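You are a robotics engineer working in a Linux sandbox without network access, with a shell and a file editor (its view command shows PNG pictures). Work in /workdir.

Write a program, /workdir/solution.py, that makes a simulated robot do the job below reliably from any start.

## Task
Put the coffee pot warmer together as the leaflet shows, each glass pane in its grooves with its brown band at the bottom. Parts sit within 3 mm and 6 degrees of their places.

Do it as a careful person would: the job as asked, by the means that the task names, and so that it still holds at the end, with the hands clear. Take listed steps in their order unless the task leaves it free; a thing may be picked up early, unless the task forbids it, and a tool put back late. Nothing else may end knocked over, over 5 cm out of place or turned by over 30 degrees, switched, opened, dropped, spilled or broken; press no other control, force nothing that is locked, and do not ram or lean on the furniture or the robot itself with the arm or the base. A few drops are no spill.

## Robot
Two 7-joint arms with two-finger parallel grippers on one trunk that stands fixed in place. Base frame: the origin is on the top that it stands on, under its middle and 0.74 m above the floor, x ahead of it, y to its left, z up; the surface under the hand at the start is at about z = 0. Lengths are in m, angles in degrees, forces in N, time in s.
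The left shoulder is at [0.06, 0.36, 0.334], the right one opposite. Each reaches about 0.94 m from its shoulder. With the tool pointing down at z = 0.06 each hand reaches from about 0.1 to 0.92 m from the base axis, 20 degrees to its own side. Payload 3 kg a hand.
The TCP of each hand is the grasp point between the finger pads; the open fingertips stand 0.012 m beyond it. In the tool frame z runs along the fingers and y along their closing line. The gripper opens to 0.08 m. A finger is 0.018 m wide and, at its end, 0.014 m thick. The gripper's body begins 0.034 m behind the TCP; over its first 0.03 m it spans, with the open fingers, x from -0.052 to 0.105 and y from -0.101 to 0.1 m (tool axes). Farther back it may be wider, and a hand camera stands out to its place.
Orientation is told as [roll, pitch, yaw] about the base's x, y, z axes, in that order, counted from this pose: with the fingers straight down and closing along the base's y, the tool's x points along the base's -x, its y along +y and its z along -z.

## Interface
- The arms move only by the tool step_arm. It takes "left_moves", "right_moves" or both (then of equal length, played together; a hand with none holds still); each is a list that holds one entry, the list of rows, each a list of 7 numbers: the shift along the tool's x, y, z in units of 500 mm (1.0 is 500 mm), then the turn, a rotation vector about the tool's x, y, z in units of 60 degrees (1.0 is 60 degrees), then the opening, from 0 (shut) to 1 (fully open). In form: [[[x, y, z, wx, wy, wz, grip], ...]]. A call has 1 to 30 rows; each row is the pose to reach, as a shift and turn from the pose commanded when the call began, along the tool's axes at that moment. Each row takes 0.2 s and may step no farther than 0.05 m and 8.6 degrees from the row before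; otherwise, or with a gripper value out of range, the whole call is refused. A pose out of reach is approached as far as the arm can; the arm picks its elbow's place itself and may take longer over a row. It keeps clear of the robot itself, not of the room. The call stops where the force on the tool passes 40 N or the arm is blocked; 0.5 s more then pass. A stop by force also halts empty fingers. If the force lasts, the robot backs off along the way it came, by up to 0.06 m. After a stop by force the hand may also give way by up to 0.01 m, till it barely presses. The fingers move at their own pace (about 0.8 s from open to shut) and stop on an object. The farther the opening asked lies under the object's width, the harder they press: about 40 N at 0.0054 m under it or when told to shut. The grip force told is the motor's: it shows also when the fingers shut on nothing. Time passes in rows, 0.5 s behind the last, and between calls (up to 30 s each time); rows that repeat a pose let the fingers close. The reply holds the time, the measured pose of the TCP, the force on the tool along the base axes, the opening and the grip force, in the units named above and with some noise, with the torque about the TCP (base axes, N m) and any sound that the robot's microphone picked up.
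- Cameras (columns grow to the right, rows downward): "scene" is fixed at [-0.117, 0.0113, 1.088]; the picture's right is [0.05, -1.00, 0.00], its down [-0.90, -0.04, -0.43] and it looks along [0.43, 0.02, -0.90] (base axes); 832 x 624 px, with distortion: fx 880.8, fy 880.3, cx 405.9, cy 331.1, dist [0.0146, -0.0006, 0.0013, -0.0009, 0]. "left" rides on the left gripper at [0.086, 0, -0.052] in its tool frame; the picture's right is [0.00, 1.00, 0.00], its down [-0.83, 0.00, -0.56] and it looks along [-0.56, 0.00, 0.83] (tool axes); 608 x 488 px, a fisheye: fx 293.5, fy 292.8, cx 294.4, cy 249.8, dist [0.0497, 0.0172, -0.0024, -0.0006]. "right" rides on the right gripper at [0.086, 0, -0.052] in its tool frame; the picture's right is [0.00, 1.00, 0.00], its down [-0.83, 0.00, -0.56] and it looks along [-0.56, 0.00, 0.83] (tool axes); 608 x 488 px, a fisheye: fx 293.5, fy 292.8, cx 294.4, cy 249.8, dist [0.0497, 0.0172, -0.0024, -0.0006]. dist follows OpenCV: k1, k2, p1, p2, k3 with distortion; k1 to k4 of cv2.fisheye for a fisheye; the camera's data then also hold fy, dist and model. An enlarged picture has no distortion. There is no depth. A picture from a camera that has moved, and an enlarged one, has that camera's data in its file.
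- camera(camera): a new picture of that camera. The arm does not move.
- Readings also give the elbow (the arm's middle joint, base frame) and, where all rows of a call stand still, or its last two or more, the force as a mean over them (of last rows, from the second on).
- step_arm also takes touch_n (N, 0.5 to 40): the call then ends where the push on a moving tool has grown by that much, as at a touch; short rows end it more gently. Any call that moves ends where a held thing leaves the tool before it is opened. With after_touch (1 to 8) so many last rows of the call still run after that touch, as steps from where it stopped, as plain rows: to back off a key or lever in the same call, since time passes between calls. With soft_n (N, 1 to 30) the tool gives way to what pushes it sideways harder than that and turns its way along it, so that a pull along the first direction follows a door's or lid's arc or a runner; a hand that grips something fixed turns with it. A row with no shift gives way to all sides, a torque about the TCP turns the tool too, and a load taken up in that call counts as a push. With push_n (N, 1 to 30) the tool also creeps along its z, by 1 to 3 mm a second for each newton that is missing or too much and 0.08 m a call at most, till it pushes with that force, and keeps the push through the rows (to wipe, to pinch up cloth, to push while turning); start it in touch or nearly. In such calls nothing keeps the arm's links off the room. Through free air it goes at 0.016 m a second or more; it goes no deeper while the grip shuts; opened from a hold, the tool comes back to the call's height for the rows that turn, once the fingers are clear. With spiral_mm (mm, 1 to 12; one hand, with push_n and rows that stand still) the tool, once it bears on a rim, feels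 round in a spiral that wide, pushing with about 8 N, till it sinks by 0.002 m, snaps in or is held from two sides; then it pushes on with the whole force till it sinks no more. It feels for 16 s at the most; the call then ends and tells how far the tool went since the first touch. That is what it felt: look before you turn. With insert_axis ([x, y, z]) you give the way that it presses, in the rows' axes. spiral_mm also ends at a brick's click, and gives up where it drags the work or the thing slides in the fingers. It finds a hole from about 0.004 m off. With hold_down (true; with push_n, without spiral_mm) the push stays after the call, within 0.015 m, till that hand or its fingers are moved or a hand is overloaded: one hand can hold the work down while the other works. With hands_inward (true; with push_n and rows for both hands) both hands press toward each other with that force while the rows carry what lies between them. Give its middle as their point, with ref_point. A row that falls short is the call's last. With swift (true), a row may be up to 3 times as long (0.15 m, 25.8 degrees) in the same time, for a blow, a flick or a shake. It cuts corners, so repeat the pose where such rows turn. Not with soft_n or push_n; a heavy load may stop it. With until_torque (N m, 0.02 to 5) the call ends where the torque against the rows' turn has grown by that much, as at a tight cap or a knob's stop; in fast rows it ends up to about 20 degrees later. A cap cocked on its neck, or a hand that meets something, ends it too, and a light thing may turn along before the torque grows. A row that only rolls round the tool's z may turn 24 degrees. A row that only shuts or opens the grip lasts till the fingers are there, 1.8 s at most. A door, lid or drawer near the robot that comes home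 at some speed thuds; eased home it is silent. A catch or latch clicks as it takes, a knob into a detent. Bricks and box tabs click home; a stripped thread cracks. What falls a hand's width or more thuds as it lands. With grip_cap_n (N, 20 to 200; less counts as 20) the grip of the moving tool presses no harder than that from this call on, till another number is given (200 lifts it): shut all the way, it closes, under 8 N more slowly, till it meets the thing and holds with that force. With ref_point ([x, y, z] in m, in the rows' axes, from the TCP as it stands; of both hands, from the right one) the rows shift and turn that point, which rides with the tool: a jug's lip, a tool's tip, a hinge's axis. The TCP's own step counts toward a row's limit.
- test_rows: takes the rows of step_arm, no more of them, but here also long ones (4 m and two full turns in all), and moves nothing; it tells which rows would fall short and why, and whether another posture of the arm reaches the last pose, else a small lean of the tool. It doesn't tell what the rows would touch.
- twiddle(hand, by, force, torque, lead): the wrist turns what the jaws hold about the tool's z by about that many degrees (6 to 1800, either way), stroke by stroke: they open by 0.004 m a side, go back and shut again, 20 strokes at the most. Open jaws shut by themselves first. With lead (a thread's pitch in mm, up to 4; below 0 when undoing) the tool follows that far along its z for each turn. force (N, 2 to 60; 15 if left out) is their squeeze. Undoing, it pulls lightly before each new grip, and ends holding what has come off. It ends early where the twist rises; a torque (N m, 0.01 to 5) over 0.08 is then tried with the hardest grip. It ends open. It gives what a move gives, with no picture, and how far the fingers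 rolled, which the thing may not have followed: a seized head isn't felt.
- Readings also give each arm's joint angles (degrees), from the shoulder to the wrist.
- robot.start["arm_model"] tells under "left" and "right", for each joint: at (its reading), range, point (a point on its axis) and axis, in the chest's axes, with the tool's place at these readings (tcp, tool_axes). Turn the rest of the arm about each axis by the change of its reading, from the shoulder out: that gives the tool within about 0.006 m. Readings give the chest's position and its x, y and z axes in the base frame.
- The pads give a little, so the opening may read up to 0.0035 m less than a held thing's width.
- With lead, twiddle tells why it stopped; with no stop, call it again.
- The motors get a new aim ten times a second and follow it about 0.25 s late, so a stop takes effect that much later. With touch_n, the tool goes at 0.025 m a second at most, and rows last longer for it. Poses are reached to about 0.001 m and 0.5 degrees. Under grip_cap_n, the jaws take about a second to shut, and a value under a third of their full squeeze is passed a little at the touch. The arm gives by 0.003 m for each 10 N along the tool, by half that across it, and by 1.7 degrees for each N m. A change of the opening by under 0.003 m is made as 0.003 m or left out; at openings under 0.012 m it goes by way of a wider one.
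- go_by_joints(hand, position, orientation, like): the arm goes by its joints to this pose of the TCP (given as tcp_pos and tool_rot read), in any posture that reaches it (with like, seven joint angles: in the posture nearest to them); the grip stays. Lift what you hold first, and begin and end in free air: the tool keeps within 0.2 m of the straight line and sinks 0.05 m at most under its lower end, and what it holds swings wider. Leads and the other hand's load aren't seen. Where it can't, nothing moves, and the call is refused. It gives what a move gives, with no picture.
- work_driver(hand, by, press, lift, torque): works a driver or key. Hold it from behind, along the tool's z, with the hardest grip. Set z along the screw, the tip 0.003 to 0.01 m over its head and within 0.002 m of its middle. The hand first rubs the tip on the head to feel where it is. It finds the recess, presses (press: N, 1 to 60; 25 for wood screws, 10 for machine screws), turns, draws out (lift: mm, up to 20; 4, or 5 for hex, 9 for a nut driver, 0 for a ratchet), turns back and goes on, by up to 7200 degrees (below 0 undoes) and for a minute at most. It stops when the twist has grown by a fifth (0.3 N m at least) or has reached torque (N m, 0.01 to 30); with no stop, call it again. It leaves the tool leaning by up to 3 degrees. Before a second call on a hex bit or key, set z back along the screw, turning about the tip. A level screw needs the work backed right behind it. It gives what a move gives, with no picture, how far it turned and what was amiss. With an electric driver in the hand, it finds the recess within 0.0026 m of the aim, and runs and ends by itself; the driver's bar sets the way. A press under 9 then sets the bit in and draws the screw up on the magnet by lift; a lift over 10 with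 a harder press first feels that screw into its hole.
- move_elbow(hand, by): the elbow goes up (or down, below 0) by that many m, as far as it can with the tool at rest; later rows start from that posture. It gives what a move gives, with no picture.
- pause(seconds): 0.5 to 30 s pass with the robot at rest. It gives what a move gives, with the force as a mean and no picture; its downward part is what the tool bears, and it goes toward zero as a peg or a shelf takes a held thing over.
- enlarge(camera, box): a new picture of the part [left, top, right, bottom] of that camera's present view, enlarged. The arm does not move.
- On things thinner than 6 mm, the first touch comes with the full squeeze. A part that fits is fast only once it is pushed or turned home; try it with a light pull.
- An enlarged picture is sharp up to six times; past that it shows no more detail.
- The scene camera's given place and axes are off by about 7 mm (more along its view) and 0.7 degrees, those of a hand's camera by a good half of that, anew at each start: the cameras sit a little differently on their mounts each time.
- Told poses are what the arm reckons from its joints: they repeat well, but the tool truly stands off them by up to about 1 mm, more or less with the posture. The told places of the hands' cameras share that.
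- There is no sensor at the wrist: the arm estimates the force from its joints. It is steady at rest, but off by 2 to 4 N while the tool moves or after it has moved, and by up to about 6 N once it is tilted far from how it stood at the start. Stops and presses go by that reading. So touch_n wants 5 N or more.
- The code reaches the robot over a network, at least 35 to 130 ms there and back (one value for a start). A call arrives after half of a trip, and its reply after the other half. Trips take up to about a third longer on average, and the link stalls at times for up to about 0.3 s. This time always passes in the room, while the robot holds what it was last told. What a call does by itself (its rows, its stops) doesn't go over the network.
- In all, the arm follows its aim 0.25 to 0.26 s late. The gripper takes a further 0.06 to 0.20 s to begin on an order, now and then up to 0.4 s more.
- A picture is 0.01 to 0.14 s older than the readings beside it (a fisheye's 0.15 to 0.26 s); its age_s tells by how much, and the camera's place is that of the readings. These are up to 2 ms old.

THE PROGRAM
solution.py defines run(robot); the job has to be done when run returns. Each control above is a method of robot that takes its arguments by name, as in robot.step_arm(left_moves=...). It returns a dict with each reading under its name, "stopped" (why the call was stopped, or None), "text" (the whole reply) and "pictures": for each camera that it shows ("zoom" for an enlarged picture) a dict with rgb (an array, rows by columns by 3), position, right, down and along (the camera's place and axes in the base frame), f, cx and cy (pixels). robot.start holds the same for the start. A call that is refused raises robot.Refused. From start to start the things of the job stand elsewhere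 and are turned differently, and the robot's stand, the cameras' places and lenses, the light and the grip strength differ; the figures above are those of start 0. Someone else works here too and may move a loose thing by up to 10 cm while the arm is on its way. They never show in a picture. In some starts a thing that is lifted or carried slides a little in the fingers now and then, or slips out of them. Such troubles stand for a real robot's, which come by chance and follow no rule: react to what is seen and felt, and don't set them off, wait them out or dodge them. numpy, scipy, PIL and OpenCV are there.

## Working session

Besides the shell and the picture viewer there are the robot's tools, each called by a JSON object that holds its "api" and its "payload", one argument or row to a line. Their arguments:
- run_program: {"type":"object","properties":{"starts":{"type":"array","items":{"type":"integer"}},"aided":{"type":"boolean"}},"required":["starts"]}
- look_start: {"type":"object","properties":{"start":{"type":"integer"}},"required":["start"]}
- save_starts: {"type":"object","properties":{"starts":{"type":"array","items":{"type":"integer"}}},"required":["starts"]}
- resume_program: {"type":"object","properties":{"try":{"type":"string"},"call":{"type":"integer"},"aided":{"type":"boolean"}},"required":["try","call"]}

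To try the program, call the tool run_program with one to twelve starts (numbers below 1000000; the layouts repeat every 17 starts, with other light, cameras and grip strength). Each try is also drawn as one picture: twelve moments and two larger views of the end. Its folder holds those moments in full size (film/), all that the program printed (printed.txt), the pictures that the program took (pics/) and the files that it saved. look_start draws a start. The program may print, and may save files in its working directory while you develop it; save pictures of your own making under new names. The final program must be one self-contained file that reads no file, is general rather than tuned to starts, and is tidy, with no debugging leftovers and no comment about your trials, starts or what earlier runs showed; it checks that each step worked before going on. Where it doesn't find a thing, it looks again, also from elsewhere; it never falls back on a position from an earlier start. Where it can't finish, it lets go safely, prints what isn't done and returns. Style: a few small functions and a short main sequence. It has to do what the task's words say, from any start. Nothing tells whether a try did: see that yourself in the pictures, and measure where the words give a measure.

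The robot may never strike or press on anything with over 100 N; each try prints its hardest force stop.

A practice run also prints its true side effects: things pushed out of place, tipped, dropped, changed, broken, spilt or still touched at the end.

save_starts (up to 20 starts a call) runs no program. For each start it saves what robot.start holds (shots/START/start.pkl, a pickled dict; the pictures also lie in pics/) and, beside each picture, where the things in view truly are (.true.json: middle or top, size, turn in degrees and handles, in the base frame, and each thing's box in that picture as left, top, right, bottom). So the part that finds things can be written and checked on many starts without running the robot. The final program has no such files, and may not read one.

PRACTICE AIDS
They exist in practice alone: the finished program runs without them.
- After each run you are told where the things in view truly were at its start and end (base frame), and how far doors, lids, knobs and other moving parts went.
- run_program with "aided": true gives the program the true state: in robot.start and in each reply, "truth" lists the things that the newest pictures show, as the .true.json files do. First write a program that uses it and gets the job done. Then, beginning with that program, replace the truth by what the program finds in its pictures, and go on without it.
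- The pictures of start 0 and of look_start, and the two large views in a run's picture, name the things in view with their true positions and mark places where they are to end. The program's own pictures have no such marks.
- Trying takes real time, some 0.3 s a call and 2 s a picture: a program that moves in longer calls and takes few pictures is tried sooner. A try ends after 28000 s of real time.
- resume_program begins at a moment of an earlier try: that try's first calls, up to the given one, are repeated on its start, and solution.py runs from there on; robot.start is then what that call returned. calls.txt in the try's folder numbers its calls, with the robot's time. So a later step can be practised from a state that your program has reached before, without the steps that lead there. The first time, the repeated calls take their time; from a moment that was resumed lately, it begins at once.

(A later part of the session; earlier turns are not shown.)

```bash
cd /workdir; cat src/1_geometry.py src/2_vision.py
```

```text
"""Puts the coffee pot warmer together with the two arms and their hand cameras.

Lengths are in mm and angles in degrees. A pose is a 4x4 matrix; a part's own frame has its
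origin in the middle of its foot, x along its length and z up.
"""
from contextlib import suppress
from dataclasses import dataclass, field, replace
from itertools import product

import cv2
import numpy as np
from numpy.linalg import inv, norm
from scipy.ndimage import maximum_filter1d
from scipy.optimize import least_squares
from scipy.spatial.transform import Rotation


class Trouble(Exception):
    """A step that did not work."""


# ------------------------------------------------------------------ geometry

def pose(x=0, y=0, z=0, rx=0, ry=0, rz=0):
    """A shift and a rotation vector as a pose; arrays give a stack of poses."""
    values = np.stack(np.broadcast_arrays(x, y, z, rx, ry, rz), -1).astype(float)
    rows = values.reshape(-1, 6)
    T = np.tile(np.eye(4), (len(rows), 1, 1))
    T[:, :3, :3] = Rotation.from_rotvec(rows[:, 3:], degrees=True).as_matrix()
    T[:, :3, 3] = rows[:, :3]
    return T.reshape(values.shape[:-1] + (4, 4))


def twist(T):
    """The shift and rotation vector of a pose."""
    return np.concatenate([T[..., :3, 3], Rotation.from_matrix(T[..., :3, :3]).as_rotvec(degrees=True)], -1)


def placed(T, points):
    return points @ T[..., :3, :3].swapaxes(-1, -2) + T[..., None, :3, 3]


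def grid(*axes):
    return np.stack(np.meshgrid(*axes, indexing='ij'), -1).reshape(-1, len(axes))


def box(x, y, z):
    """A box as its low and high corner; a single number is a half width."""
    return np.sort(np.array([(-s, s) if np.isscalar(s) else s for s in (x, y, z)], float).T, 0)


def line(a, b, step=3):
    """Samples of an edge: each is a point and the edge's direction there."""
    a, b = np.array(a, float), np.array(b, float)
    n = int(np.ceil(norm(b - a) / step))
    return np.c_[a + np.outer(np.arange(n) + .5, b - a) / n, np.tile((b - a) / norm(b - a), (n, 1))]


def loop(corners, step=3):
    return np.vstack([line(a, b, step) for a, b in zip(corners, np.roll(corners, -1, 0))])


def rectangle(x, y, z, step=3):
    return loop([(x, y, z), (-x, y, z), (-x, -y, z), (x, -y, z)], step)


def ring(r, z, x=0, y=0, n=60):
    a = np.arange(n) * 2 * np.pi / n
    return np.c_[x + r * np.cos(a), y + r * np.sin(a), np.full(n, z), -np.sin(a), np.cos(a), 0 * a]


def fourfold(edges=(), boxes=()):
    """Edges and boxes with their mirror images in x and y."""
    signs = np.array(list(product((1, -1), (1, -1), (1,))))
    return ([e * np.tile(s, 2) for e in edges for s in signs],
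            [np.sort(b * s, 0) for b in boxes for s in signs])


@dataclass(eq=False)
class Thing:
    """A thing's edges, its solid boxes and upright tubes, spots that have its colour,
    spots beyond it that have not, and its pose."""
    name: str
    edges: list = ()
    boxes: list = ()
    tubes: list = ()
    colour: str = 'any'
    spots: list = ((0, 0, 0),)
    beyond: list = ()
    opaque: bool = True
    at: np.ndarray = field(default_factory=pose)

    def __post_init__(self):
        self.edges = np.vstack([np.zeros((0, 6)), *self.edges])
        self.spots = np.array(self.spots, float)

    def put(self, at):
        return replace(self, edges=[self.edges], at=at)

    def points(self):
        return placed(self.at, self.edges[:, :3])

    def hulls(self):
        return [*self.boxes, *[box(r1, r1, (z0, z1)) for _, r1, z0, z1 in self.tubes]]

    def lift_over(self, points, margin):
        """How far each set of points has to rise to pass over the thing."""
        x, y, z = np.moveaxis(placed(inv(self.at), points), -1, 0)
        hulls = np.array(self.hulls()) + [[-margin], [margin]]
        return np.max([((x > low[0]) & (x < high[0]) & (y > low[1]) & (y < high[1])) * (high[2] - z)
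                       for low, high in hulls], (0, -1))

    def distance(self, points):
        """How far the points are from the thing: zero inside it, and only roughly beyond 20 mm."""
        corners = np.vstack(self.hulls())
        p = placed(inv(self.at), points.reshape(-1, 3))
        distance = norm(p - np.clip(p, corners.min(0), corners.max(0)), axis=1)
        p = p[distance < 20]
        r, z = np.hypot(p[:, 0], p[:, 1]), p[:, 2]
        gaps = [norm(p - np.clip(p, low, high), axis=1) for low, high in self.boxes]
        gaps += [np.hypot(r - np.clip(r, r0, r1), z - np.clip(z, z0, z1)) for r0, r1, z0, z1 in self.tubes]
        distance[distance < 20] = np.min(gaps, 0)
        return distance.reshape(points.shape[:-1])

    def hides(self, points, eye, skin=.2):
        """Which of the points the thing hides from the eye."""
        hidden = np.zeros(len(points), bool)
        if not self.opaque:
            return hidden
        p = placed(inv(self.at), points)
        ray = placed(inv(self.at), eye[None]) - p + 1e-7
        for low, high in self.boxes:
            a, b = (low + skin - p) / ray, (high - skin - p) / ray
            hidden |= np.minimum(np.maximum(a, b).min(1), 1) > np.maximum(np.minimum(a, b).max(1), 0)
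        for r0, r1, z0, z1 in self.tubes:
            t0, t1 = np.sort(np.clip([(z0 + skin - p[:, 2]) / ray[:, 2], (z1 - skin - p[:, 2]) / ray[:, 2]], 0, 1), 0)
            nearest = np.clip(-(p * ray)[:, :2].sum(1) / (ray[:, :2] ** 2).sum(1), t0, t1)
            r = [norm((p + t[:, None] * ray)[:, :2], axis=1) for t in (nearest, t0, t1)]
            hidden |= (t1 > t0) & (r[0] < r1 - skin) & (np.maximum(r[1], r[2]) > r0 + skin)
        return hidden


def clearance(points, things):
    """The least distance between the things and each set of points."""
    return np.min([np.full(points.shape[:-2], np.inf), *[thing.distance(points).min(-1) for thing in things]], 0)


# ------------------------------------------------------------------ the things of the job

def make_base():
    post = np.array([(73, 53), (57, 53), (57, 47.6), (61.5, 47.6), (61.5, 42.4), (57, 42.4), (57, 37),
                     (62.4, 37), (62.4, 41.5), (67.6, 41.5), (67.6, 37), (73, 37)])
    edges, boxes = fourfold(
        [loop(np.c_[post, np.full(12, 84)], 2), loop(np.c_[post, np.full(12, 14)], 4),
         *[line((*post[k], 14), (*post[k], 84), 6) for k in (0, 1, 2, 5, 6, 7, 10, 11)],
         line((0, 61, 14), (78, 61, 14)), line((81, 0, 14), (81, 58, 14)),
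         line((0, 61, 0), (78, 61, 0), 6), line((81, 0, 0), (81, 58, 0), 6)],
        [box((57, 73), (47.6, 53), (0, 84)), box((67.6, 73), (37, 53), (0, 84)), box((61.5, 73), (41.5, 53), (0, 84)),
         box((57, 62.4), (37, 42.4), (0, 84)), box((63.7, 70.3), (43.7, 50.3), (84, 93.2))])
    return Thing('base', edges + [ring(23.9, 14)], boxes + [box(81, 61, (0, 14))],
                 colour='brown', spots=[(35, 0, 14), (-35, 0, 14), (0, 40, 14), (0, -40, 14)])


def make_frame():
    inner = np.array([(0, 48), (3, 48), (3, 36), (56, 36), (56, 3), (68, 3), (68, 0)])
    edges, boxes = fourfold(
        [*[line((*a, 16), (*b, 16), 2) for a, b in zip(inner, inner[1:])], ring(4.1, 16, 67, 47, 16),
         line((0, 55, 16), (73, 55, 16)), line((75, 0, 16), (75, 53, 16)),
         line((0, 55, 0), (73, 55, 0), 5), line((75, 0, 0), (75, 53, 0), 5),
         line((0, 36, 0), (56, 36, 0), 5), line((56, 0, 0), (56, 36, 0), 5)],
        [box((-1, 75), (36, 55), (0, 16)), box((56, 75), (-1, 55), (0, 16))])
    return Thing('frame', edges, boxes, colour='brown',
                 spots=[(30, 45, 16), (-30, -45, 16), (65, -20, 16), (-65, 20, 16)])


def make_plate(name, outline, half, colour):
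    """An upright pane or bar from its outline in x and z and half its thickness."""
    x, z = np.max(outline, 0)
    edges = [loop([(a, y, b) for a, b in outline], 2) for y in (half, -half)]
    edges += [line((a, -half, b), (a, half, b), 1) for a, b in outline]
    return Thing(name, edges, [box(x, half, (0, z))], colour=colour,
                 spots=[(k * x, 0, z) for k in (.2, -.2, .8, -.8, .5, -.5)], beyond=[(x + 9, 0, z), (-x - 9, 0, z)])


def make_pane(name, x, colour):
    return make_plate(name, [(x, 0), (x, 68), (-x, 68), (-x, 0)], 2, colour)


def make_bar(name, x, notched, plain):
    notch = notched + np.sign(plain - notched) * 9.6
    side = [(3.1, notch), (3.1, notched), (x, notched), (x, plain)]
    return make_plate(name, side + [(-a, b) for a, b in side[::-1]], 2.5, 'brass')


def make_leaflet():
    edges = [line((-210, -96, 1), (210, -96, 1), 8), *[line((x, -96, 1), (x, 0, 134), 8) for x in (-210, 210)]]
    steps = [box(210, (y, 96), (0, (y + 96) * 1.38)) for y in range(-93, 96, 9)]
    return Thing('leaflet', edges, steps, colour='white', spots=[(x, -94, 4) for x in (0, -100, 100, -195, 195)])


def make_things():
    slots = [line((x, -35, 14), (x, 35, 14)) for x in (-23, -17, 17, 23)]
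    round_spots = lambda r, z: [(r, 0, z), (-r, 0, z), (0, r, z), (0, -r, z)]
    things = [
        make_base(), make_frame(), make_leaflet(),
        Thing('bar stand', [rectangle(38, 35, 14), *slots],
              [box(x, 35, (0, 14)) for x in ((-38, -23), 17, (23, 38))],
              colour='beech', spots=[(0, 0, 14), (31, 20, 14), (-31, -20, 14)]),
        *[make_pane(f'long pane {k}', 61, 'orange') for k in (1, 2)],
        *[make_pane(f'short pane {k}', 41, 'green') for k in (1, 2)],
        Thing('cup', [ring(23, 12), ring(21, 12), ring(23, 0)], tubes=[(19.8, 23, 0, 12), (-1, 23, 0, 4)],
              colour='brass', spots=round_spots(18, 9)),
        Thing('tealight', [ring(19, 16), ring(19, 0, n=30)], tubes=[(-1, 19, 0, 16)],
              colour='white', spots=round_spots(11, 16)),
        make_bar('long bar', 67.5, 18, 0), make_bar('short bar', 47.5, 0, 18),
        Thing('chimney', [ring(26.4, 46), ring(23.5, 46), ring(26.4, 0)], tubes=[(23.5, 26.4, 0, 46)],
              spots=[(0, 0, 46)], opaque=False)]
    return {thing.name: thing for thing in things}


def make_pane_stand(panes):
    """The stand under the four panes."""
    at = panes[0].at.copy()
    at[:3, 3] = np.mean([pane.at[:3, 3] for pane in panes], 0) * (1, 1, 0)
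    return Thing('pane stand', boxes=[box(32, 76, (0, 20))], at=at)


def make_robot():
    """The pole and the two arms' columns."""
    column = [(-1, 88, 0, 60), (-1, 75, 0, 140), (-1, 65, 0, 230), (-1, 125, 230, 420)]
    return [Thing('pole', boxes=[box((-200, 75), 30, (70, 140))], tubes=[(-1, 52, 0, 330)]),
            *[Thing('column', tubes=column, at=pose(60, y)) for y in (360, -360)]]


def hand_boxes(opening):
    """The hand in the tool frame: six boxes for the fingers, then the body, the camera and the wrist."""
    y = opening / 2
    fingers = [box(9, s * np.array(span), z) for s in (1, -1)
               for span, z in (((y, y + 14), (-8, 12)), ((y + 1, y + 21), (-18, -8)), ((y + 2, y + 27), (-34, -18)))]
    body = [box(22, 102, (-110, -34)), box(31, 102, (-110, -55)), box((72, 108), 15, (-88, -53)), box((30, 80), 8, (-100, -66)),
            box((-53, 0), 18, (-86, -47)), box(46, 46, (-290, -110))]
    return fingers + body


# ------------------------------------------------------------------ vision

DIRECTIONS = 12
COLOURS = {
    'any': lambda warm, green, light: light > -9,
    'brown': lambda warm, green, light: (warm > .3) & (warm < 1.1) & (light < .1),
    'beech': lambda warm, green, light: (warm > .5) & (warm < 1.15) & (light > -.3),
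    'brass': lambda warm, green, light: (warm > .7) | (warm > .1) & (light > .45),
    'orange': lambda warm, green, light: (warm > .7) & (green < -.25),
    'green': lambda warm, green, light: (green > .05) & (warm + green > .2),
    'white': lambda warm, green, light: (warm > .1) & (warm < .6) & (light > -.1),
}


def camera_pose(picture):
    turn = Rotation.from_matrix(np.c_[picture['right'], picture['down'], picture['along']])
    return pose(*np.array(picture['position']) * 1000, *turn.as_rotvec(degrees=True))


class View:
    """A pinhole picture from a hand camera, with maps of its edges and colours."""

    def __init__(self, picture, arm):
        self.told = camera_pose(picture)
        self.f, self.centre = picture['f'], np.array([picture['cx'], picture['cy']])
        self.arm, self.hand = arm, Thing('hand', boxes=hand_boxes(arm.width)[:7], at=arm.tool)
        self.rgb = cv2.GaussianBlur(picture['rgb'].astype(np.float32), (0, 0), .9)
        self.image = self.rgb * 100 / np.clip(np.median(self.rgb), 50, 130)
        self.size = np.array(self.rgb.shape[1::-1])
        self.gaps, self.masks = self.edge_maps(), {}

    @property
    def camera(self):
        return self.told @ self.arm.mount

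    def edge_maps(self):
        """For each direction, the distance of every pixel from an edge that runs that way."""
        dx, dy = (cv2.Sobel(self.image, cv2.CV_32F, *order) for order in ((1, 0), (0, 1)))
        edges = cv2.Canny(dx.astype(np.int16), dy.astype(np.int16), 12, 24, L2gradient=True) > 0
        way = np.arctan2(2 * (dx * dy).sum(2), (dx * dx - dy * dy).sum(2)) + np.pi
        along = [np.cos(way - 2 * np.pi * k / DIRECTIONS) > .8 for k in range(DIRECTIONS)]
        gaps = [cv2.distanceTransform(np.uint8(~(edges & a)), cv2.DIST_L2, 3) for a in along]
        return np.minimum(gaps, 250).astype(np.uint8)

    def project(self, points):
        """The pixels of the points, and the mm that a pixel spans at each."""
        p = placed(inv(self.camera), points)
        scale = np.maximum(p[..., 2], 1) / self.f
        return p[..., :2] / scale[..., None] + self.centre, scale

    def pixel(self, uv):
        """Array indices of the pixels, and which of them lie in the picture."""
        index = np.clip(uv + .5, 3, self.size - 4).astype(int)
        return (index[..., 1], index[..., 0]), (abs(index - uv) < 1).all(-1)

    def sees(self, points, things, skin=.2):
        seen = self.pixel(self.project(points)[0])[1]
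        for thing in [self.hand, *things]:
            seen[seen] = ~thing.hides(points[seen], self.camera[:3, 3], skin)
        return seen

    def colour_vote(self, points, colour):
        """1 where the colour (judged against the table's) is at a point, -1 where not, 0 outside the picture."""
        if colour not in self.masks:
            r, g, b = np.log((self.rgb + 4) / self.arm.table_colour).transpose(2, 0, 1)
            self.masks[colour] = cv2.dilate(np.uint8(COLOURS[colour](r - b, g - r, (r + g + b) / 3)), np.ones((5, 5)))
        index, inside = self.pixel(self.project(points)[0])
        return inside * np.where(self.masks[colour][index], 1, -1)

    def edge_hits(self, edges, poses, slack):
        """For each pose, how many edge samples meet a picture edge and how many are in the picture."""
        uv, scale = self.project(placed(poses, edges[:, :3]))
        step = self.project(placed(poses, edges[:, :3] + edges[:, 3:]))[0] - uv
        way = np.rint(np.arctan2(step[..., 1], step[..., 0]) * DIRECTIONS / np.pi).astype(int) % DIRECTIONS
        index, inside = self.pixel(uv)
        hits = np.clip(1 - (self.gaps[(way, *index)] / (slack / scale + 1)) ** 2, 0, 1)
        return np.array([(hits * inside).sum(-1), inside.sum(-1)])

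    def edge_points(self, edges, at, slack):
        """The picture's edge next to each sample: its pixel, its normal, a weight and the slack in pixels."""
        uv, scale = self.project(placed(at, edges[:, :3]))
        along = self.project(placed(at, edges[:, :3] + edges[:, 3:]))[0] - uv
        along /= norm(along, axis=1, keepdims=True) + 1e-9
        normal, spread = along[:, ::-1] * (1, -1), np.clip(slack / scale, 1, 10)[:, None]
        reach = int(2.5 * spread.max()) + 3
        steps = np.arange(-reach, reach + 1)
        across = uv[:, None] + steps[:, None] * normal[:, None]
        profile = np.mean([cv2.remap(self.image, np.float32(across + k * along[:, None]), None, cv2.INTER_CUBIC)
                           for k in (-2, 0, 2)], 0)
        slope = norm(profile[:, 2:] - profile[:, :-2], axis=2)
        before, here, after = slope[:, :-2], slope[:, 1:-1], slope[:, 2:]
        peak = (here >= after) & (here > before)
        offset = steps[2:-2] + peak * (after - before) / np.maximum(4 * here - 2 * after - 2 * before, 1e-6)
        weight = peak * here ** 2 / (here ** 2 + 64) * np.exp(-.5 * (offset / spread) ** 2)
        best = np.arange(len(uv)), weight.argmax(1)
        return uv + offset[best][:, None] * normal, normal, weight[best], spread[:, 0]


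def visible_edges(thing, view, others):
    return thing.edges[view.sees(thing.points(), [thing, *others])]


def rank(poses, edges, views, slack, samples):
    """The poses, sorted by the share of the edges that the pictures bear out."""
    edges, scores = edges[np.linspace(0, len(edges) - 1, samples).astype(int)], []
    for part in np.array_split(poses, len(poses) // 4000 + 1):
        hits, count = sum(view.edge_hits(edges, part, slack) for view in views)
        scores.append(hits / (count + .3 * samples))
    return poses[np.argsort(-np.concatenate(scores), kind='stable')]


def fit(thing, view, others, play):
    """Fits the thing's pose to the picture, each freedom within about its play.

    Gives the pose and its support: the share of the thing's visible edges that were found.
    """
    x = np.zeros(6)
    for slack in (1, .7, .5, .35, .25, .15, .15):
        trials = thing.at @ pose(*(x + np.eye(7, 6, -1) * .01).T)
        edges = visible_edges(thing.put(trials[0]), view, others)
        if len(edges) < 12:
            return thing.at, 0
        found, normal, weight, spread = view.edge_points(edges, trials[0], slack)
        miss = ((found - view.project(placed(trials, edges[:, :3]))[0]) * normal).sum(-1) * weight ** .5 / spread
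        slopes = np.r_[(miss[0] - miss[1:]).T / .01, np.eye(6) / play]
        x += np.linalg.lstsq(slopes, np.r_[miss[0], -x / play], rcond=None)[0]
    return thing.at @ pose(*x), weight.sum() / (len(weight) + 10)


def settle(thing, view, others, reach, play):
    """The best pose within reach (in each freedom) of the thing's, and its support."""
    edges, at, reach = visible_edges(thing, view, others), thing.at, np.array(reach, float)
    while len(edges) and reach[:3].max() > 1:
        shifts = grid(*[np.linspace(-r, r, 7 if r else 1) for r in reach])
        shifts = shifts[np.argsort(norm(shifts, axis=1))]
        at = rank(at @ pose(*shifts.T), edges, [view], reach[:3].max() / 3, 150)[0]
        reach /= 2
    return fit(thing.put(at), view, others, play)


def colour_share(thing, views, others):
    """The share of the thing's spots that show its colour."""
    spots = placed(thing.at, thing.spots)
    votes = np.array([view.colour_vote(spots, thing.colour) * view.sees(spots, others, -3) for view in views])
    return min((votes > 0).any(0).sum() / max(votes.any(0).sum(), len(spots) * .5), 1)


def guesses(thing, views, others, area):
    """Poses in the area (rows of x and y) where the thing's colour and outline show, best first."""
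    anchors = np.c_[area, np.full(len(area), placed(thing.at, thing.spots)[0, 2])]
    likely = np.zeros(len(anchors), bool)
    for view in views:
        match = view.colour_vote(anchors, thing.colour) > 0
        likely[match] |= view.sees(anchors[match], others, -3)
    rest = pose(*-placed(thing.at, thing.spots)[0, :2]) @ thing.at
    yaws = [0] if thing.tubes else np.arange(0, 360, 4)
    poses = (pose(*anchors[likely, :2].T)[:, None] @ pose(rz=yaws) @ rest).reshape(-1, 4, 4)
    for spot, sign in [*product(thing.spots[1:4], [1]), *product(thing.beyond, [-1])]:
        points = placed(poses, np.array([spot]))[:, 0]
        poses = poses[sign * sum(view.colour_vote(points, thing.colour) for view in views) >= 0]
    points = thing.points()
    hidden = [thing.hides(points, thing.at[:3, 3] + eye) for eye in grid((-200, 200), (-200, 200), (500,))]
    outline = thing.edges[np.sum(hidden, 0) < 2]
    poses = rank(poses, outline, views, 4, 20)[:8000]
    poses = poses[clearance(placed(poses, thing.spots), others) > 3]
    return rank(poses, outline, views, 3, 100)


def search(thing, views, others, area):
    """Looks for the thing all over the area; gives the best pose and its support."""
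    poses, best = guesses(thing, views, others, area), (thing.at, 0)
    turn = 0 if thing.tubes else 3
    for _ in range(8):
        if not len(poses):
            break
        guess = thing.put(poses[0])
        shown = np.array([len(visible_edges(guess, view, others)) for view in views]) ** 2 + 1e-6
        fits = [settle(guess, view, others, (5, 5, 0, 0, 0, turn), (3, 3, .3, .1, .1, turn + .01)) for view in views]
        support = np.array([found[1] for found in fits])
        at = fits[np.argmax(support * shown)][0]
        share = colour_share(thing.put(at), views, others)
        best = max(best, (at, np.average(support, weights=shown) * share), key=lambda found: found[1])
        poses = poses[norm(poses[:, :2, 3] - poses[0, :2, 3], axis=1) > 8]
    return best


def mount_error(views, poses):
    """The change of the camera's mount that makes all views show the base at one place, and that place."""
    corners = grid((-70, 70), (-50, 50), (0, 84))
    cameras = np.array([view.camera for view in views])

    def misfit(x):
        seen = placed(cameras @ pose(*x[:6]) @ inv(cameras) @ poses, corners)
        return np.r_[(seen - placed(pose(x[6], x[7], rz=x[8]), corners)).ravel(), x[:6] * (.05, .05, .05, .5, .5, .5)]

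    x = least_squares(misfit, np.r_[np.zeros(6), twist(poses[0])[[0, 1, 5]]], loss='soft_l1', f_scale=.3).x
    return pose(*x[:6]), pose(x[6], x[7], rz=x[8])
```

```bash
cd /workdir; cat src/3_arm.py src/4_plan.py
```

```text
# ------------------------------------------------------------------ one arm

DOWN = pose(ry=180)
HEADROOM = 118
JITTER = np.repeat((.2, .1), 3)


def raised(T, height):
    return pose(z=height) @ T


def subdivide(waypoints, step, turn=8):
    poses = []
    for a, b in zip(waypoints, waypoints[1:]):
        change = twist(inv(a) @ b)
        n = int(max(norm(change[:3]) / step, norm(change[3:]) / turn)) + 1
        poses.extend(a @ pose(*np.outer(change, np.arange(1, n + 1) / n)))
    return np.array(poses)


class Arm:
    """An arm with its gripper and camera. `aim` is the commanded pose of the tool, `tool` the measured one."""

    def __init__(self, robot, side):
        self.robot, self.side, self.sign = robot, side, 1 if side == 'left' else -1
        self.model = {key: np.array(value) for key, value in robot.start['arm_model'][side].items()}
        self.chest = np.array(robot.start['chest position'])
        self.shoulder = (self.model['point'][0] + self.chest)[:2] * 1000
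        self.read(robot.start)
        self.aim, self.opening = self.tool, 80
        self.lens = robot.start['pictures'][side]
        self.eye = inv(self.tool) @ camera_pose(self.lens)
        self.mount, self.table_colour = pose(), None

    def read(self, reply):
        self.tool = pose(*np.array(reply[f'{self.side}_tcp_pos']) * 1000)
        turn = Rotation.from_euler('xyz', reply[f'{self.side}_tool_rot'], degrees=True)
        self.tool[:3, :3] = turn.as_matrix() @ DOWN[:3, :3]
        self.width = reply[f'{self.side}_gripper_width'] * 1000
        self.joints = np.array(reply[f'{self.side}_joint angles'])
        return reply

    def forward(self, joints):
        """The tool poses for rows of joint angles, and each joint's point and axis."""
        T, points, axes = pose(np.zeros(len(joints))), [], []
        for angle, point, axis in zip((joints - self.model['at']).T, self.model['point'], self.model['axis']):
            point = (point + self.chest) * 1000
            points.append(placed(T, point[None])[:, 0])
            axes.append(T[:, :3, :3] @ axis)
            T = T @ pose(*point, *np.outer(axis, angle)) @ pose(*-point)
        tool = pose(*(self.model['tcp'] + self.chest) * 1000)
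        tool[:3, :3] = self.model['tool_axes'].T
        return T @ tool, np.stack(points, 1), np.stack(axes, 1)

    def inverse(self, poses):
        """Joint angles with the elbow on top, and how far they stay from the joints' ends."""
        poses = poses.reshape(-1, 4, 4)
        joints, free = np.tile([0., 10, 0, 125, 0, 60, 0], (len(poses), 1)), [0, 1, 3, 4, 5, 6]
        out = poses[:, :2, 3] - self.shoulder
        joints[:, 0] = np.degrees(np.arctan2(out[:, 1], out[:, 0])) * self.model['axis'][0, 2]
        for _ in range(20):
            T, points, axes = self.forward(joints)
            miss = np.c_[(poses - T)[:, :3, 3], 5 * twist(poses @ inv(T))[:, 3:]]
            slopes = np.dstack([np.radians(np.cross(axes, T[:, None, :3, 3] - points)), 5 * axes])[:, free]
            change = np.linalg.solve(slopes @ slopes.swapaxes(1, 2) + .03 * np.eye(6), slopes @ miss[..., None])
            joints[:, free] += np.clip(change[..., 0], -30, 30)
        joints[:, 6] = (joints[:, 6] + 225) % 360 - 225
        low, high = self.model['range'].T
        margin = np.minimum(np.minimum(joints - low, high - joints).min(1), joints[:, 3] - 38)
        return joints, np.where(norm(miss, axis=1) < 1, margin, -90)

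    def rows(self, poses):
        steps, last = twist(inv(self.aim) @ poses), np.zeros(3)
        for turn in steps[:, 3:]:
            turn[:] = last = min(turn, turn * (1 - 360 / (norm(turn) + 1e-9)), key=lambda w: norm(w - last))
        rows = np.c_[steps[:, :3] / 500, steps[:, 3:] / 60, np.full(len(steps), self.opening / 80)]
        return {f'{self.side}_moves': [rows.tolist()]}

    def move(self, *waypoints, step=40, **limits):
        """Goes along straight lines; False if the tool was stopped or fell short."""
        poses = subdivide([self.aim, *waypoints], step)
        for part in np.array_split(poses, len(poses) // 30 + 1):
            stopped = self.read(self.robot.step_arm(**self.rows(part), **limits))['stopped']
            way = subdivide([self.aim, *part], .2, .2) if stopped else part[-1:]
            misses = norm(twist(inv(way) @ self.tool), axis=1)
            self.aim = way[misses.argmin()] if misses.min() < 5 else self.tool
            if stopped or misses.min() >= 5:
                return False
        return True

    def reaches(self, waypoints):
        try:
            return 'fall short' not in self.robot.test_rows(**self.rows(np.array(waypoints)))['text']
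        except self.robot.Refused:
            return False

    def crowding(self, poses):
        """From 0 to 1: how near the wrist is to the other arm's shoulder."""
        wrist = poses[:, :2, 3] - 180 * poses[:, :2, 2]
        return np.clip((300 - norm(wrist - self.shoulder * (1, -1), axis=1)) / 100, 0, 1)

    def swing(self, goal):
        """Goes high above the table by the joints, ending with the elbow on top."""
        if self.aim[2, 3] < 200:
            self.move(raised(self.aim, 200 - self.aim[2, 3]))
        turn = Rotation.from_matrix((goal @ DOWN)[:3, :3]).as_euler('xyz', degrees=True)
        try:
            self.read(self.robot.go_by_joints(hand=self.side, position=(goal[:3, 3] / 1000).tolist(),
                                              orientation=turn.tolist(), like=self.inverse(goal)[0][0].tolist()))
        except self.robot.Refused:
            return False
        arrived = norm(twist(inv(goal) @ self.tool)) < 5
        self.aim = goal if arrived else self.tool
        return arrived

    def park(self):
        spot = pose(200, 680 * self.sign, 350, rz=66 * self.sign) @ DOWN
        if norm(twist(inv(spot) @ self.tool)) > 5 and not self.swing(spot):
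            self.move(*self.route(self.aim, spot, np.zeros((1, 3)), []))

    def route(self, start, goal, points, things):
        """Waypoints from above the start to above the goal, round the shoulder and with the points
        (tool frame) over the things."""
        share, ends = np.linspace(0, 1, 41)[:, None], np.array([start, goal])
        out, joints = ends[:, :2, 3] - self.shoulder, self.inverse(ends)[0]
        polar = np.c_[np.arctan2(out[:, 1], out[:, 0]), norm(out, axis=1), ends[:, 2, 3]]
        bearing, radius, height = (polar[0] + share * (polar[1] - polar[0])).T
        radius += (420 - radius) * np.sin(np.pi * share[:, 0]) * min(np.ptp(bearing) ** 2, 1)
        way = self.forward(joints[0] + share * (joints[1] - joints[0]))[0]
        way[:, :3, 3] = np.c_[self.shoulder + radius[:, None] * np.c_[np.cos(bearing), np.sin(bearing)], height]
        way[[0, -1]] = ends
        swept = placed(way, points)
        needed = maximum_filter1d(np.max([0 * height, *[thing.lift_over(swept, 10) for thing in things]], 0), 9)
        wanted = np.maximum(HEADROOM * (1 - self.crowding(way)), 30) - swept[..., 2].min(1)
        return raised(way, np.maximum(needed, wanted))[::4]

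    def grip(self, opening):
        """Moves the fingers and waits till they stand still."""
        self.opening = opening
        for _ in range(4):
            before = self.width
            self.read(self.robot.step_arm(**self.rows(np.array([self.aim] * 2))))
            if abs(self.width - before) < .5:
                break

    def raise_elbow(self):
        if abs(self.joints[2]) > 20:
            with suppress(self.robot.Refused):
                self.read(self.robot.move_elbow(hand=self.side, by=.2))

    def look(self, points):
        """A sharp picture that frames the points, as far as the lens takes them in."""
        self.read(self.robot.pause(seconds=.5))
        drift = twist(inv(self.aim) @ self.tool)
        self.aim = self.aim @ pose(*drift - np.clip(drift / 2, -JITTER, JITTER))
        p = placed(inv(self.tool @ self.eye @ self.mount), points)
        across = norm(p[:, :2], axis=1, keepdims=True) + 1e-9
        angle = np.minimum(np.arctan2(across, p[:, 2:]), 1)
        uv = p[:, :2] / across * angle * (1 + self.lens['dist'][0] * angle ** 2) * self.lens['f']
        uv = np.clip(uv, -195, 195) + (self.lens['cx'], self.lens['cy'])
        frame = [*map(int, uv.min(0) - 12), *map(int, uv.max(0) + 12)]
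        view = View(self.robot.enlarge(camera=self.side, box=frame)['pictures']['zoom'], self)
        if self.table_colour is None:
            self.table_colour = np.median(view.rgb.reshape(-1, 3), 0) + 4
        return view


# ------------------------------------------------------------------ choosing a grasp

@dataclass(eq=False)
class Step:
    """A step of the leaflet: where the part goes on the base and how it may be held."""
    part: str
    goal: np.ndarray
    depth: float      # from where the part begins to enter down to its seat
    width: float      # of the part between the fingers
    holds: list       # x and y of the fingers on the part, and the height of their tips
    guide: str = 'base'
    drop: float = 0   # it is let go this far above its seat


BAR_HOLDS = [(x, 0, tip) for tip in (3, 9) for x in (19, -19)]
STEPS = [
    Step('cup', pose(z=10.4), 3.6, 46, [(0, 0, 5.3), (0, 0, 2.2)]),
    Step('tealight', pose(z=14.4), 8, 38, [(0, 0, 8.5), (0, 0, 2.2)], 'cup', drop=1),
    Step('chimney', pose(z=14), 14.5, 52.8, [(0, 0, 28)], 'cup'),
    *[Step(f'long pane {k}', pose(0, y, 14), 70, 4, [(0, 0, 51)]) for k, y in ((1, 45), (2, -45))],
    *[Step(f'short pane {k}', pose(x, 0, 14, rz=90), 70, 4, [(0, 0, 51)]) for k, x in ((1, 65), (2, -65))],
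    Step('frame', pose(z=84), 9.2, 19, [(0, 45.5, 2.5), (20, 45.5, 2.5), (-20, 45.5, 2.5)]),
    Step('long bar', pose(z=90), 10, 5, [(0, 0, 3), (0, 0, 9), *BAR_HOLDS, (38, 0, 3), (-38, 0, 3)], 'frame'),
    Step('short bar', pose(z=90, rz=90), 18, 5, BAR_HOLDS, 'frame')]


@dataclass(eq=False)
class Plan:
    """The tool takes the part at part.at @ spin @ grasp and sets it down at goal @ grasp."""
    cost: float
    arm: Arm
    spin: np.ndarray
    grasp: np.ndarray
    goal: np.ndarray


def opening_for(step):
    return step.width + 13


def hand_points(opening):
    """Points on the hand's surface, in the tool frame."""
    points = []
    for low, high in hand_boxes(opening):
        spacing = 6 if high[2] > -20 else 12 if high[2] > -100 else 23
        p = grid(*[np.linspace(a, b, int((b - a) / spacing) + 2) for a, b in zip(low, high)])
        points.append(p[((p == low) | (p == high)).any(1)])
    return np.vstack(points)


def grasps(step, flips, leans):
    """Tool poses in the part's frame, and for each a cost that grows with the lean."""
    hold, flip, lean = grid(np.arange(len(step.holds)), flips, leans).T
    (x, y, tip), sin, cos = np.array(step.holds)[hold].T, np.sin(np.radians(lean)), np.cos(np.radians(lean))
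    tools = pose(x, y, tip + 12 * cos + 9 * abs(sin), rz=flip) @ pose(3 * sin, ry=lean) @ DOWN
    return tools, hold / 2 + abs(lean) / 5


def strain(arms, tools, points, things):
    """For each arm and tool pose, a cost for nearness to things and to the joints' ends; inf if it won't do."""
    poses = tools.reshape(-1, 4, 4)
    margins = np.array([arm.inverse(np.r_[poses, raised(poses, 115)])[1].reshape(2, -1).min(0) for arm in arms])
    crowding = np.array([arm.crowding(poses) for arm in arms])
    costs = np.where(margins > 3, 25 / np.clip(margins, 1, 30) + 4 * crowding, np.inf)
    usable = np.isfinite(costs).any(0)
    for weight, least, group in ((15, 4, points[:, 2] < -30), (5, 1.2, points[:, 2] >= -30)):
        hand = placed(poses[usable], points[group])
        room = np.minimum(clearance(hand, things), 15) * (hand[..., 2].min(1) > least)
        costs[:, usable] += np.where(room > least, weight / (room + .1), np.inf)
    return costs.reshape(len(arms), *tools.shape[:-2])


def plans(arms, step, part, goal, things, leans=(0, 12, -12)):
    """The ways to take the part among the things and to set it at the goal, best first."""
    spins = pose(rz=np.arange(0, 360, 15 if part.tubes else 180))
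    tools, costs = grasps(step, (0,) if part.tubes else (0, 180), leans)
    points = hand_points(opening_for(step))
    taking = strain(arms, part.at @ spins @ tools[:, None], points, things)
    setting = strain(arms, raised(goal, step.drop) @ spins @ tools[:, None], points, things)
    costs = costs[:, None] + taking + setting.min(2, keepdims=True)
    found = [Plan(costs[a, g, s], arms[a], spins[s], tools[g], goal @ spins[setting[a, g].argmin()])
             for a, g, s in np.argwhere(np.isfinite(costs))]
    return sorted(found, key=lambda plan: plan.cost)
```

```bash
cd /workdir; cat src/5_job.py
```

```text
# ------------------------------------------------------------------ the job

TABLE = grid(np.arange(-20, 620, 3.), np.arange(-620, 570, 3.))
STATIONS = [(310, 390), (310, 130), (310, -130), (310, -390)]
SPARE_STATIONS = [(240, 0), (400, -230), (400, 230), (340, -500), (340, 480)]
FOUND = .42
ATTEMPTS = 4
NUDGES = [(0, 0), (0, 0), (.4, .4), (-.4, -.4), (.4, -.4), (-.4, .4), (0, .8), (0, -.8), (.8, 0), (-.8, 0)]


def level(at, z):
    """The pose stood upright at that height."""
    return pose(*at[:2, 3], z, rz=np.degrees(np.arctan2(at[1, 0], at[0, 0])))


class Bench:
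    """What is known about the things on the table, and the looks that keep it fresh."""

    def __init__(self, robot):
        self.arms = [Arm(robot, side) for side in ('left', 'right')]
        self.fixtures, self.shapes = make_robot(), make_things()
        self.things, self.fitted, self.calibrated = {}, {}, False

    def obstacles(self, *skipped):
        return [thing for thing in self.things.values() if thing not in skipped]

    def others(self, *skipped):
        return self.fixtures + self.obstacles(*skipped)

    def use(self, arm):
        for other in self.arms:
            if other is not arm:
                other.park()

    def overlook(self, x, y):
        arm = self.arms[0 if y > 200 else 1]
        self.use(arm)
        arm.opening = 80
        arm.move(raised(arm.aim, max(200 - arm.aim[2, 3], 0)))
        arm.swing(pose(x + 44, y, 350, ry=34) @ DOWN)
        return arm.look(grid((x - 270, x + 270), (y - 270, y + 270), (0,)))

    def survey(self):
        """Finds all that is not yet fitted, looking from further places while something is missing."""
        views = [self.overlook(*spot) for spot in STATIONS]
        self.things = {name: thing for name, thing in self.things.items() if name == 'pane stand'}
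        if self.fitted:
            self.find_again(views)
        for spot in [*SPARE_STATIONS, None]:
            for name in self.shapes:
                if name not in self.things and (name == 'base' or 'base' in self.things):
                    self.find(name, views)
            missing = [name for name in self.shapes if name not in self.things]
            if not missing or spot is None:
                return missing
            views.append(self.overlook(*spot))

    def find(self, name, views):
        thing, area = self.shapes[name], TABLE
        if name == 'leaflet':
            area = area[(area[:, 0] > 380) & (abs(area[:, 1]) < 400)]
        others = [other for other in self.others() if 'pane' not in name or other.name != 'pane stand']
        at, support = search(thing.put(pose(z=6 * ('pane' in name))), views, others, area)
        if support < FOUND:
            return
        stand = self.things.get('bar stand')
        if 'bar' in name and stand and clearance(placed(at, thing.spots), [stand]) < 7:
            at, _ = search(thing.put(pose(z=7)), views, self.others(stand), area[norm(area - at[:2, 3], axis=1) < 40])
        self.relocate(thing, at)
        panes = [thing for name, thing in self.things.items() if 'pane' in name]
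        if len(panes) == 4 and 'pane stand' not in self.things:
            self.things['pane stand'] = make_pane_stand(panes)
        if not self.calibrated:
            self.calibrated = all([self.calibrate(arm, thing) for arm in self.arms[::-1]])

    def find_again(self, views, *held):
        """Looks for the base, with all that is on it, round its last place."""
        base, last = self.shapes['base'], self.shapes['base'].at
        parts = [self.shapes[name].put(at) for name, at in self.fitted.items() if not self.shapes[name].tubes]
        edges = [np.c_[part.points(), part.edges[:, 3:] @ part.at[:3, :3].T] for part in parts]
        boxes = [np.sort(placed(part.at, corners), 0) for part in parts for corners in part.boxes]
        whole = Thing('base', [base.edges, *edges], [*base.boxes, *boxes])
        others = [*held, *[thing for thing in self.others(base) if thing.name not in self.fitted]]
        at, support = search(whole, views, others, TABLE[norm(TABLE - last[:2, 3], axis=1) < 125])
        if support < FOUND:
            raise Trouble('the base is not found again')
        self.relocate(base, at @ pose(rz=180 * (at[:3, 0] @ last[:3, 0] < 0)))

    def relocate(self, thing, at):
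        """Notes the thing's new pose; the base and what is fitted on it move as one."""
        thing.at, self.things[thing.name] = at, thing
        if thing.name in self.fitted or thing.name == 'base':
            base = at @ inv(self.fitted.get(thing.name, pose()))
            for name, on_base in [('base', pose()), *self.fitted.items()]:
                self.things[name] = self.shapes[name]
                self.things[name].at = base @ on_base

    def calibrate(self, arm, base):
        """Finds how the camera sits on the hand by looking at the base with the wrist turned."""
        self.use(arm)
        out, views = base.at[:2, 3] - arm.shoulder, []
        over = arm.shoulder + out * max(1, 380 / norm(out))
        for turn in (-60, 20, 90, 160):
            if arm.swing(pose(*over, 240, rz=np.degrees(np.arctan2(out[1], out[0])) - arm.sign * turn) @ DOWN):
                views.append(arm.look(base.points()))
        for reach in ((15, 15, 12, 0, 0, 2), (3, 3, 3, 0, 0, 0)):
            fits = [(view, *settle(base, view, [], reach, (3, 3, 5, .5, .5, 2))) for view in views]
            fits = [(view, at) for view, at, support in fits if support > FOUND]
            if len(fits) < 2:
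                raise Trouble('the base was not seen well enough to set up the cameras')
            error, base.at = mount_error(*zip(*fits))
            arm.mount = arm.mount @ error
        return True

    def track(self, thing, view, *held):
        """Refines the pose of a thing that stands where it was last seen; False if it does not."""
        others, turn = [*self.others(thing), *held], 0 if thing.tubes else 3
        at, support = settle(thing, view, others, (6, 6, 0, 0, 0, turn), (3, 3, .7, .1, .1, turn + .01))
        if support > FOUND:
            self.relocate(thing, at)
        return support > FOUND


class Job:
    """The moves of the assembly. Between `take` and `release` one arm holds `part` at `held` in its tool frame."""

    def __init__(self, robot):
        self.bench = Bench(robot)
        self.arm = self.step = self.part = self.held = self.origin = None

    def goal(self, step):
        bench = self.bench
        if step.guide == 'base':
            return bench.things['base'].at @ step.goal
        nominal = next(other.goal for other in STEPS if other.part == step.guide)
        return bench.things[step.guide].at @ inv(nominal) @ step.goal

    def scene_at(self, step):
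        """The things as they will stand when the step is due."""
        earlier = {other.part: other.goal for other in STEPS[:STEPS.index(step)]}
        return [thing.put(self.bench.things['base'].at @ earlier[thing.name]) if thing.name in earlier else thing
                for thing in self.bench.others() if thing.name != step.part]

    def direct_plans(self, step, part):
        return plans(self.bench.arms, step, part, self.bench.things['base'].at @ step.goal, self.scene_at(step))

    def choose(self, step, part, options):
        """The first plan that the arm can follow to its end, and the way to the part."""
        bench, hand = self.bench, hand_points(opening_for(step))
        for plan in options[:80]:
            arm, start, end = plan.arm, part.at @ plan.spin @ plan.grasp, plan.goal @ plan.grasp
            load = np.r_[hand, placed(inv(plan.grasp), part.edges[:, :3])]
            bench.use(arm)
            way = arm.route(arm.aim, start, hand, bench.obstacles())
            if arm.reaches([*way, start, *arm.route(start, end, load, bench.obstacles(part)), end]):
                return plan, way
        return None, None

    def take(self, step, part, options):
        """Picks the part up by one of the plans and gives that plan; None if none will do."""
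        plan, way = self.choose(step, part, options)
        if plan is None:
            return None
        arm, grasp = plan.arm, plan.spin @ plan.grasp
        arm.opening = opening_for(step)
        if not arm.move(*way):
            raise Trouble(f'the hand did not get above the {part.name}')
        for height in (part.edges[:, 2].max() + 22 - grasp[2, 3], 0):
            if not self.bench.track(part, arm.look(part.points())):
                raise Trouble(f'the {part.name} is no longer where it was')
            if not arm.move(raised(part.at @ grasp, height), touch_n=12):
                raise Trouble(f'the hand was stopped on its way down to the {part.name}')
        arm.grip(0)
        if not max(step.width - 4.5, .8) < arm.width < step.width + 2:
            arm.grip(opening_for(step))
            raise Trouble(f'the fingers did not close on the {part.name}')
        self.arm, self.step, self.part = arm, step, self.bench.things.pop(part.name)
        self.held, self.origin = inv(plan.grasp), part.at @ plan.spin
        self.bring(raised(arm.aim, 16), step=8)
        return plan

    def bring(self, *waypoints, **limits):
        """Moves the held part; False if it was stopped."""
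        arrived = self.arm.move(*waypoints, **limits)
        if self.arm.width < self.step.width * .4:
            self.part = None
            raise Trouble(f'the {self.step.part} slipped out of the fingers')
        return arrived

    def carry(self, goal):
        arm = self.arm
        load = np.r_[hand_points(arm.width), placed(self.held, self.part.edges[:, :3])]
        if not self.bring(*arm.route(arm.aim, goal @ inv(self.held), load, self.bench.obstacles())):
            raise Trouble(f'the hand was stopped while it carried the {self.part.name}')

    def look_past_load(self, points):
        return self.arm.look(np.r_[points, placed(self.arm.tool @ self.held, self.part.edges[:, :3])])

    def measure_hold(self, view):
        """Sees how the part sits in the fingers."""
        part, tool = self.part, self.arm.tool
        part.at = tool @ self.held
        at, support = settle(part, view, [], (3, 1, 3, 0, 3, 0), (2, 1, 1, .3, 1.5, .01 if part.tubes else .3))
        if support < FOUND:
            raise Trouble(f'the {part.name} is not seen in the fingers')
        part.at, self.held = at, inv(tool) @ at

    def still_held(self, view):
        """Whether the part's upper edges are where they were in the fingers."""
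        part = self.part
        part.at = self.arm.tool @ self.held
        upper = replace(part, edges=[part.edges[part.edges[:, 2] > 5]])
        at, support = fit(upper, view, [], (1, 1, 1, .1, .7, .01))
        return support > FOUND and norm(at[:3, 3] - part.at[:3, 3]) < .8

    def mate(self):
        return self.bench.things['frame' if self.step.guide == 'frame' else 'base']

    def present(self, spin):
        """Holds the part high over its place, a pane beside the base where its foot shows, and measures both."""
        offset = self.step.goal[:3, 3] * (1, 1, 0)
        beside = inv(self.step.goal) @ pose(*offset * 26 / max(norm(offset), 1)) @ self.step.goal
        for _ in range(3):
            self.carry(self.goal(self.step) @ beside @ spin)
            view = self.look_past_load(self.mate().points())
            self.measure_hold(view)
            if self.bench.track(self.mate(), view, self.part):
                return
            self.bring(raised(self.arm.aim, 110))
            view = self.look_past_load(self.mate().at[:3, 3] + grid((-200, 200), (-200, 200), (0,)))
            self.bench.find_again([view], self.part.put(self.arm.tool @ self.held))
        raise Trouble('the base is no longer where it was')

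    def insert(self, spin):
        """Lowers the held part onto its seat, feeling at the entry whether it goes in."""
        arm, step = self.arm, self.step
        tool = lambda height: raised(self.goal(step), height) @ spin @ inv(self.held)
        for nudge in NUDGES:
            self.present(spin)
            self.bring(tool(arm.aim[2, 3] - tool(0)[2, 3]))
            self.bring(tool(step.depth + 5), touch_n=12)
            view = self.look_past_load(self.mate().points())
            if not (self.still_held(view) and self.bench.track(self.mate(), view, self.part)):
                continue
            aside = pose(*nudge)
            self.bring(aside @ tool(step.depth + 1.5), step=2)
            self.bring(aside @ tool(step.depth - 2.5), step=1.5)
            entered = arm.tool[2, 3] - arm.aim[2, 3] < 1.2
            if entered and self.bring(aside @ tool(min(step.depth - 2.5, step.drop + 3)), touch_n=12, step=4):
                self.bring(aside @ tool(step.drop or -1), step=1.5)
                if arm.tool[2, 3] - tool(step.drop)[2, 3] < 1.5:
                    return
            self.bring(aside @ tool(step.depth + 5), step=8)
        raise Trouble(f'the {step.part} does not go into its place')

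    def release(self):
        arm, self.part = self.arm, None
        arm.grip(opening_for(self.step))
        arm.move(raised(arm.aim, 20), step=10)
        arm.move(raised(arm.aim, 30))
        arm.raise_elbow()

    def fit_part(self, step):
        bench = self.bench
        part = bench.things[step.part]
        plan = self.take(step, part, self.direct_plans(step, part))
        if plan is None and self.set_aside(step):
            plan = self.take(step, part, self.direct_plans(step, part))
        if plan is None:
            raise Trouble(f'the {part.name} cannot be reached')
        self.insert(inv(bench.things['base'].at @ step.goal) @ plan.goal)
        self.release()
        goal = self.goal(step)
        view = self.arm.look(part.put(goal).points())
        at, support = fit(part.put(goal), view, bench.others(), (1, 1, .5, .3, .3, .01 if part.tubes else 1))
        if support < FOUND or norm(at[:3, 3] - goal[:3, 3]) > 2.5:
            raise Trouble(f'the {part.name} is not seen in its place')
        bench.fitted[part.name] = level(inv(bench.things['base'].at) @ at, step.goal[2, 3])
        bench.relocate(bench.things['base'], bench.things['base'].at)

    def free_spots(self, part):
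        """Poses on the table with room round them, the roomiest first."""
        base = self.bench.things['base'].at[:3, 3]
        spots = grid(np.arange(150, 480, 15), np.arange(-450, 460, 15), (10,))
        room = clearance(spots[:, None], self.bench.others(part))
        spots = spots[np.argsort(norm(spots - base, axis=1) / 8 - np.minimum(room, 120))]
        for _ in range(10):
            for yaw in (0,) if part.tubes else (0, 90, 45, -45):
                at = pose(*spots[0, :2], rz=yaw)
                if clearance(part.put(at).points(), self.bench.others(part)) > 30:
                    yield at
            spots = spots[norm(spots - spots[0], axis=1) > 60]

    def set_down(self, spot):
        """Stands the held part on the spot and lets go."""
        part = self.part
        self.carry(spot)
        with suppress(Trouble):
            self.measure_hold(self.look_past_load(spot[None, :3, 3]))
        if self.bring(raised(spot, 5) @ inv(self.held), touch_n=12):
            self.bring(raised(spot, -.5) @ inv(self.held), step=1.5)
        self.release()
        self.bench.relocate(part, spot)

    def set_aside(self, step):
        """Moves a part from where it cannot be taken to its place to a spot from where it can."""
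        bench = self.bench
        part = bench.things[step.part]
        for spot in self.free_spots(part):
            then = self.direct_plans(step, part.put(spot))
            if then and then[0].cost < 9:
                options = plans(bench.arms, step, part, spot, bench.others(part), (0, 12, -12, 24, -24, 35, 45))
                plan = self.take(step, part, options)
                if plan:
                    self.set_down(plan.goal)
                    if not bench.track(part, self.arm.look(part.points())):
                        raise Trouble(f'the {part.name} is not seen where it was set down')
                    return True
        return False

    def let_go(self):
        """Sets a held part down where it came from, or else on whatever is under it."""
        with suppress(Trouble):
            if self.part:
                self.set_down(self.origin)
        if self.part:
            self.arm.move(raised(self.arm.aim, 12 - self.arm.aim[2, 3]), touch_n=10)
            self.release()

    def assemble(self):
        bench = self.bench
        missing = bench.survey()
        todo = [step for step in STEPS if step.part not in bench.fitted]
        if 'base' in missing or todo[0].part in missing:
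            raise Trouble(f'not found: {", ".join(missing)}')
        awkward = [step for step in todo if step.part not in missing and 'pane' not in step.part
                   and not self.direct_plans(step, bench.things[step.part])]
        for step in todo:
            awkward = [later for later in awkward if later.part not in bench.fitted and not self.set_aside(later)]
            if step.part in missing:
                raise Trouble(f'not found: {step.part}')
            self.fit_part(step)


def run(robot):
    job = Job(robot)
    for arm in job.bench.arms:
        arm.move(raised(arm.aim, 370 - arm.aim[2, 3]))
    for _ in range(ATTEMPTS):
        try:
            job.assemble()
            break
        except Trouble as trouble:
            print(trouble)
            job.let_go()
    job.bench.use(None)
    left = [step.part for step in STEPS if step.part not in job.bench.fitted]
    print(f'Not done: {", ".join(left)}' if left else 'The warmer is put together.')
```

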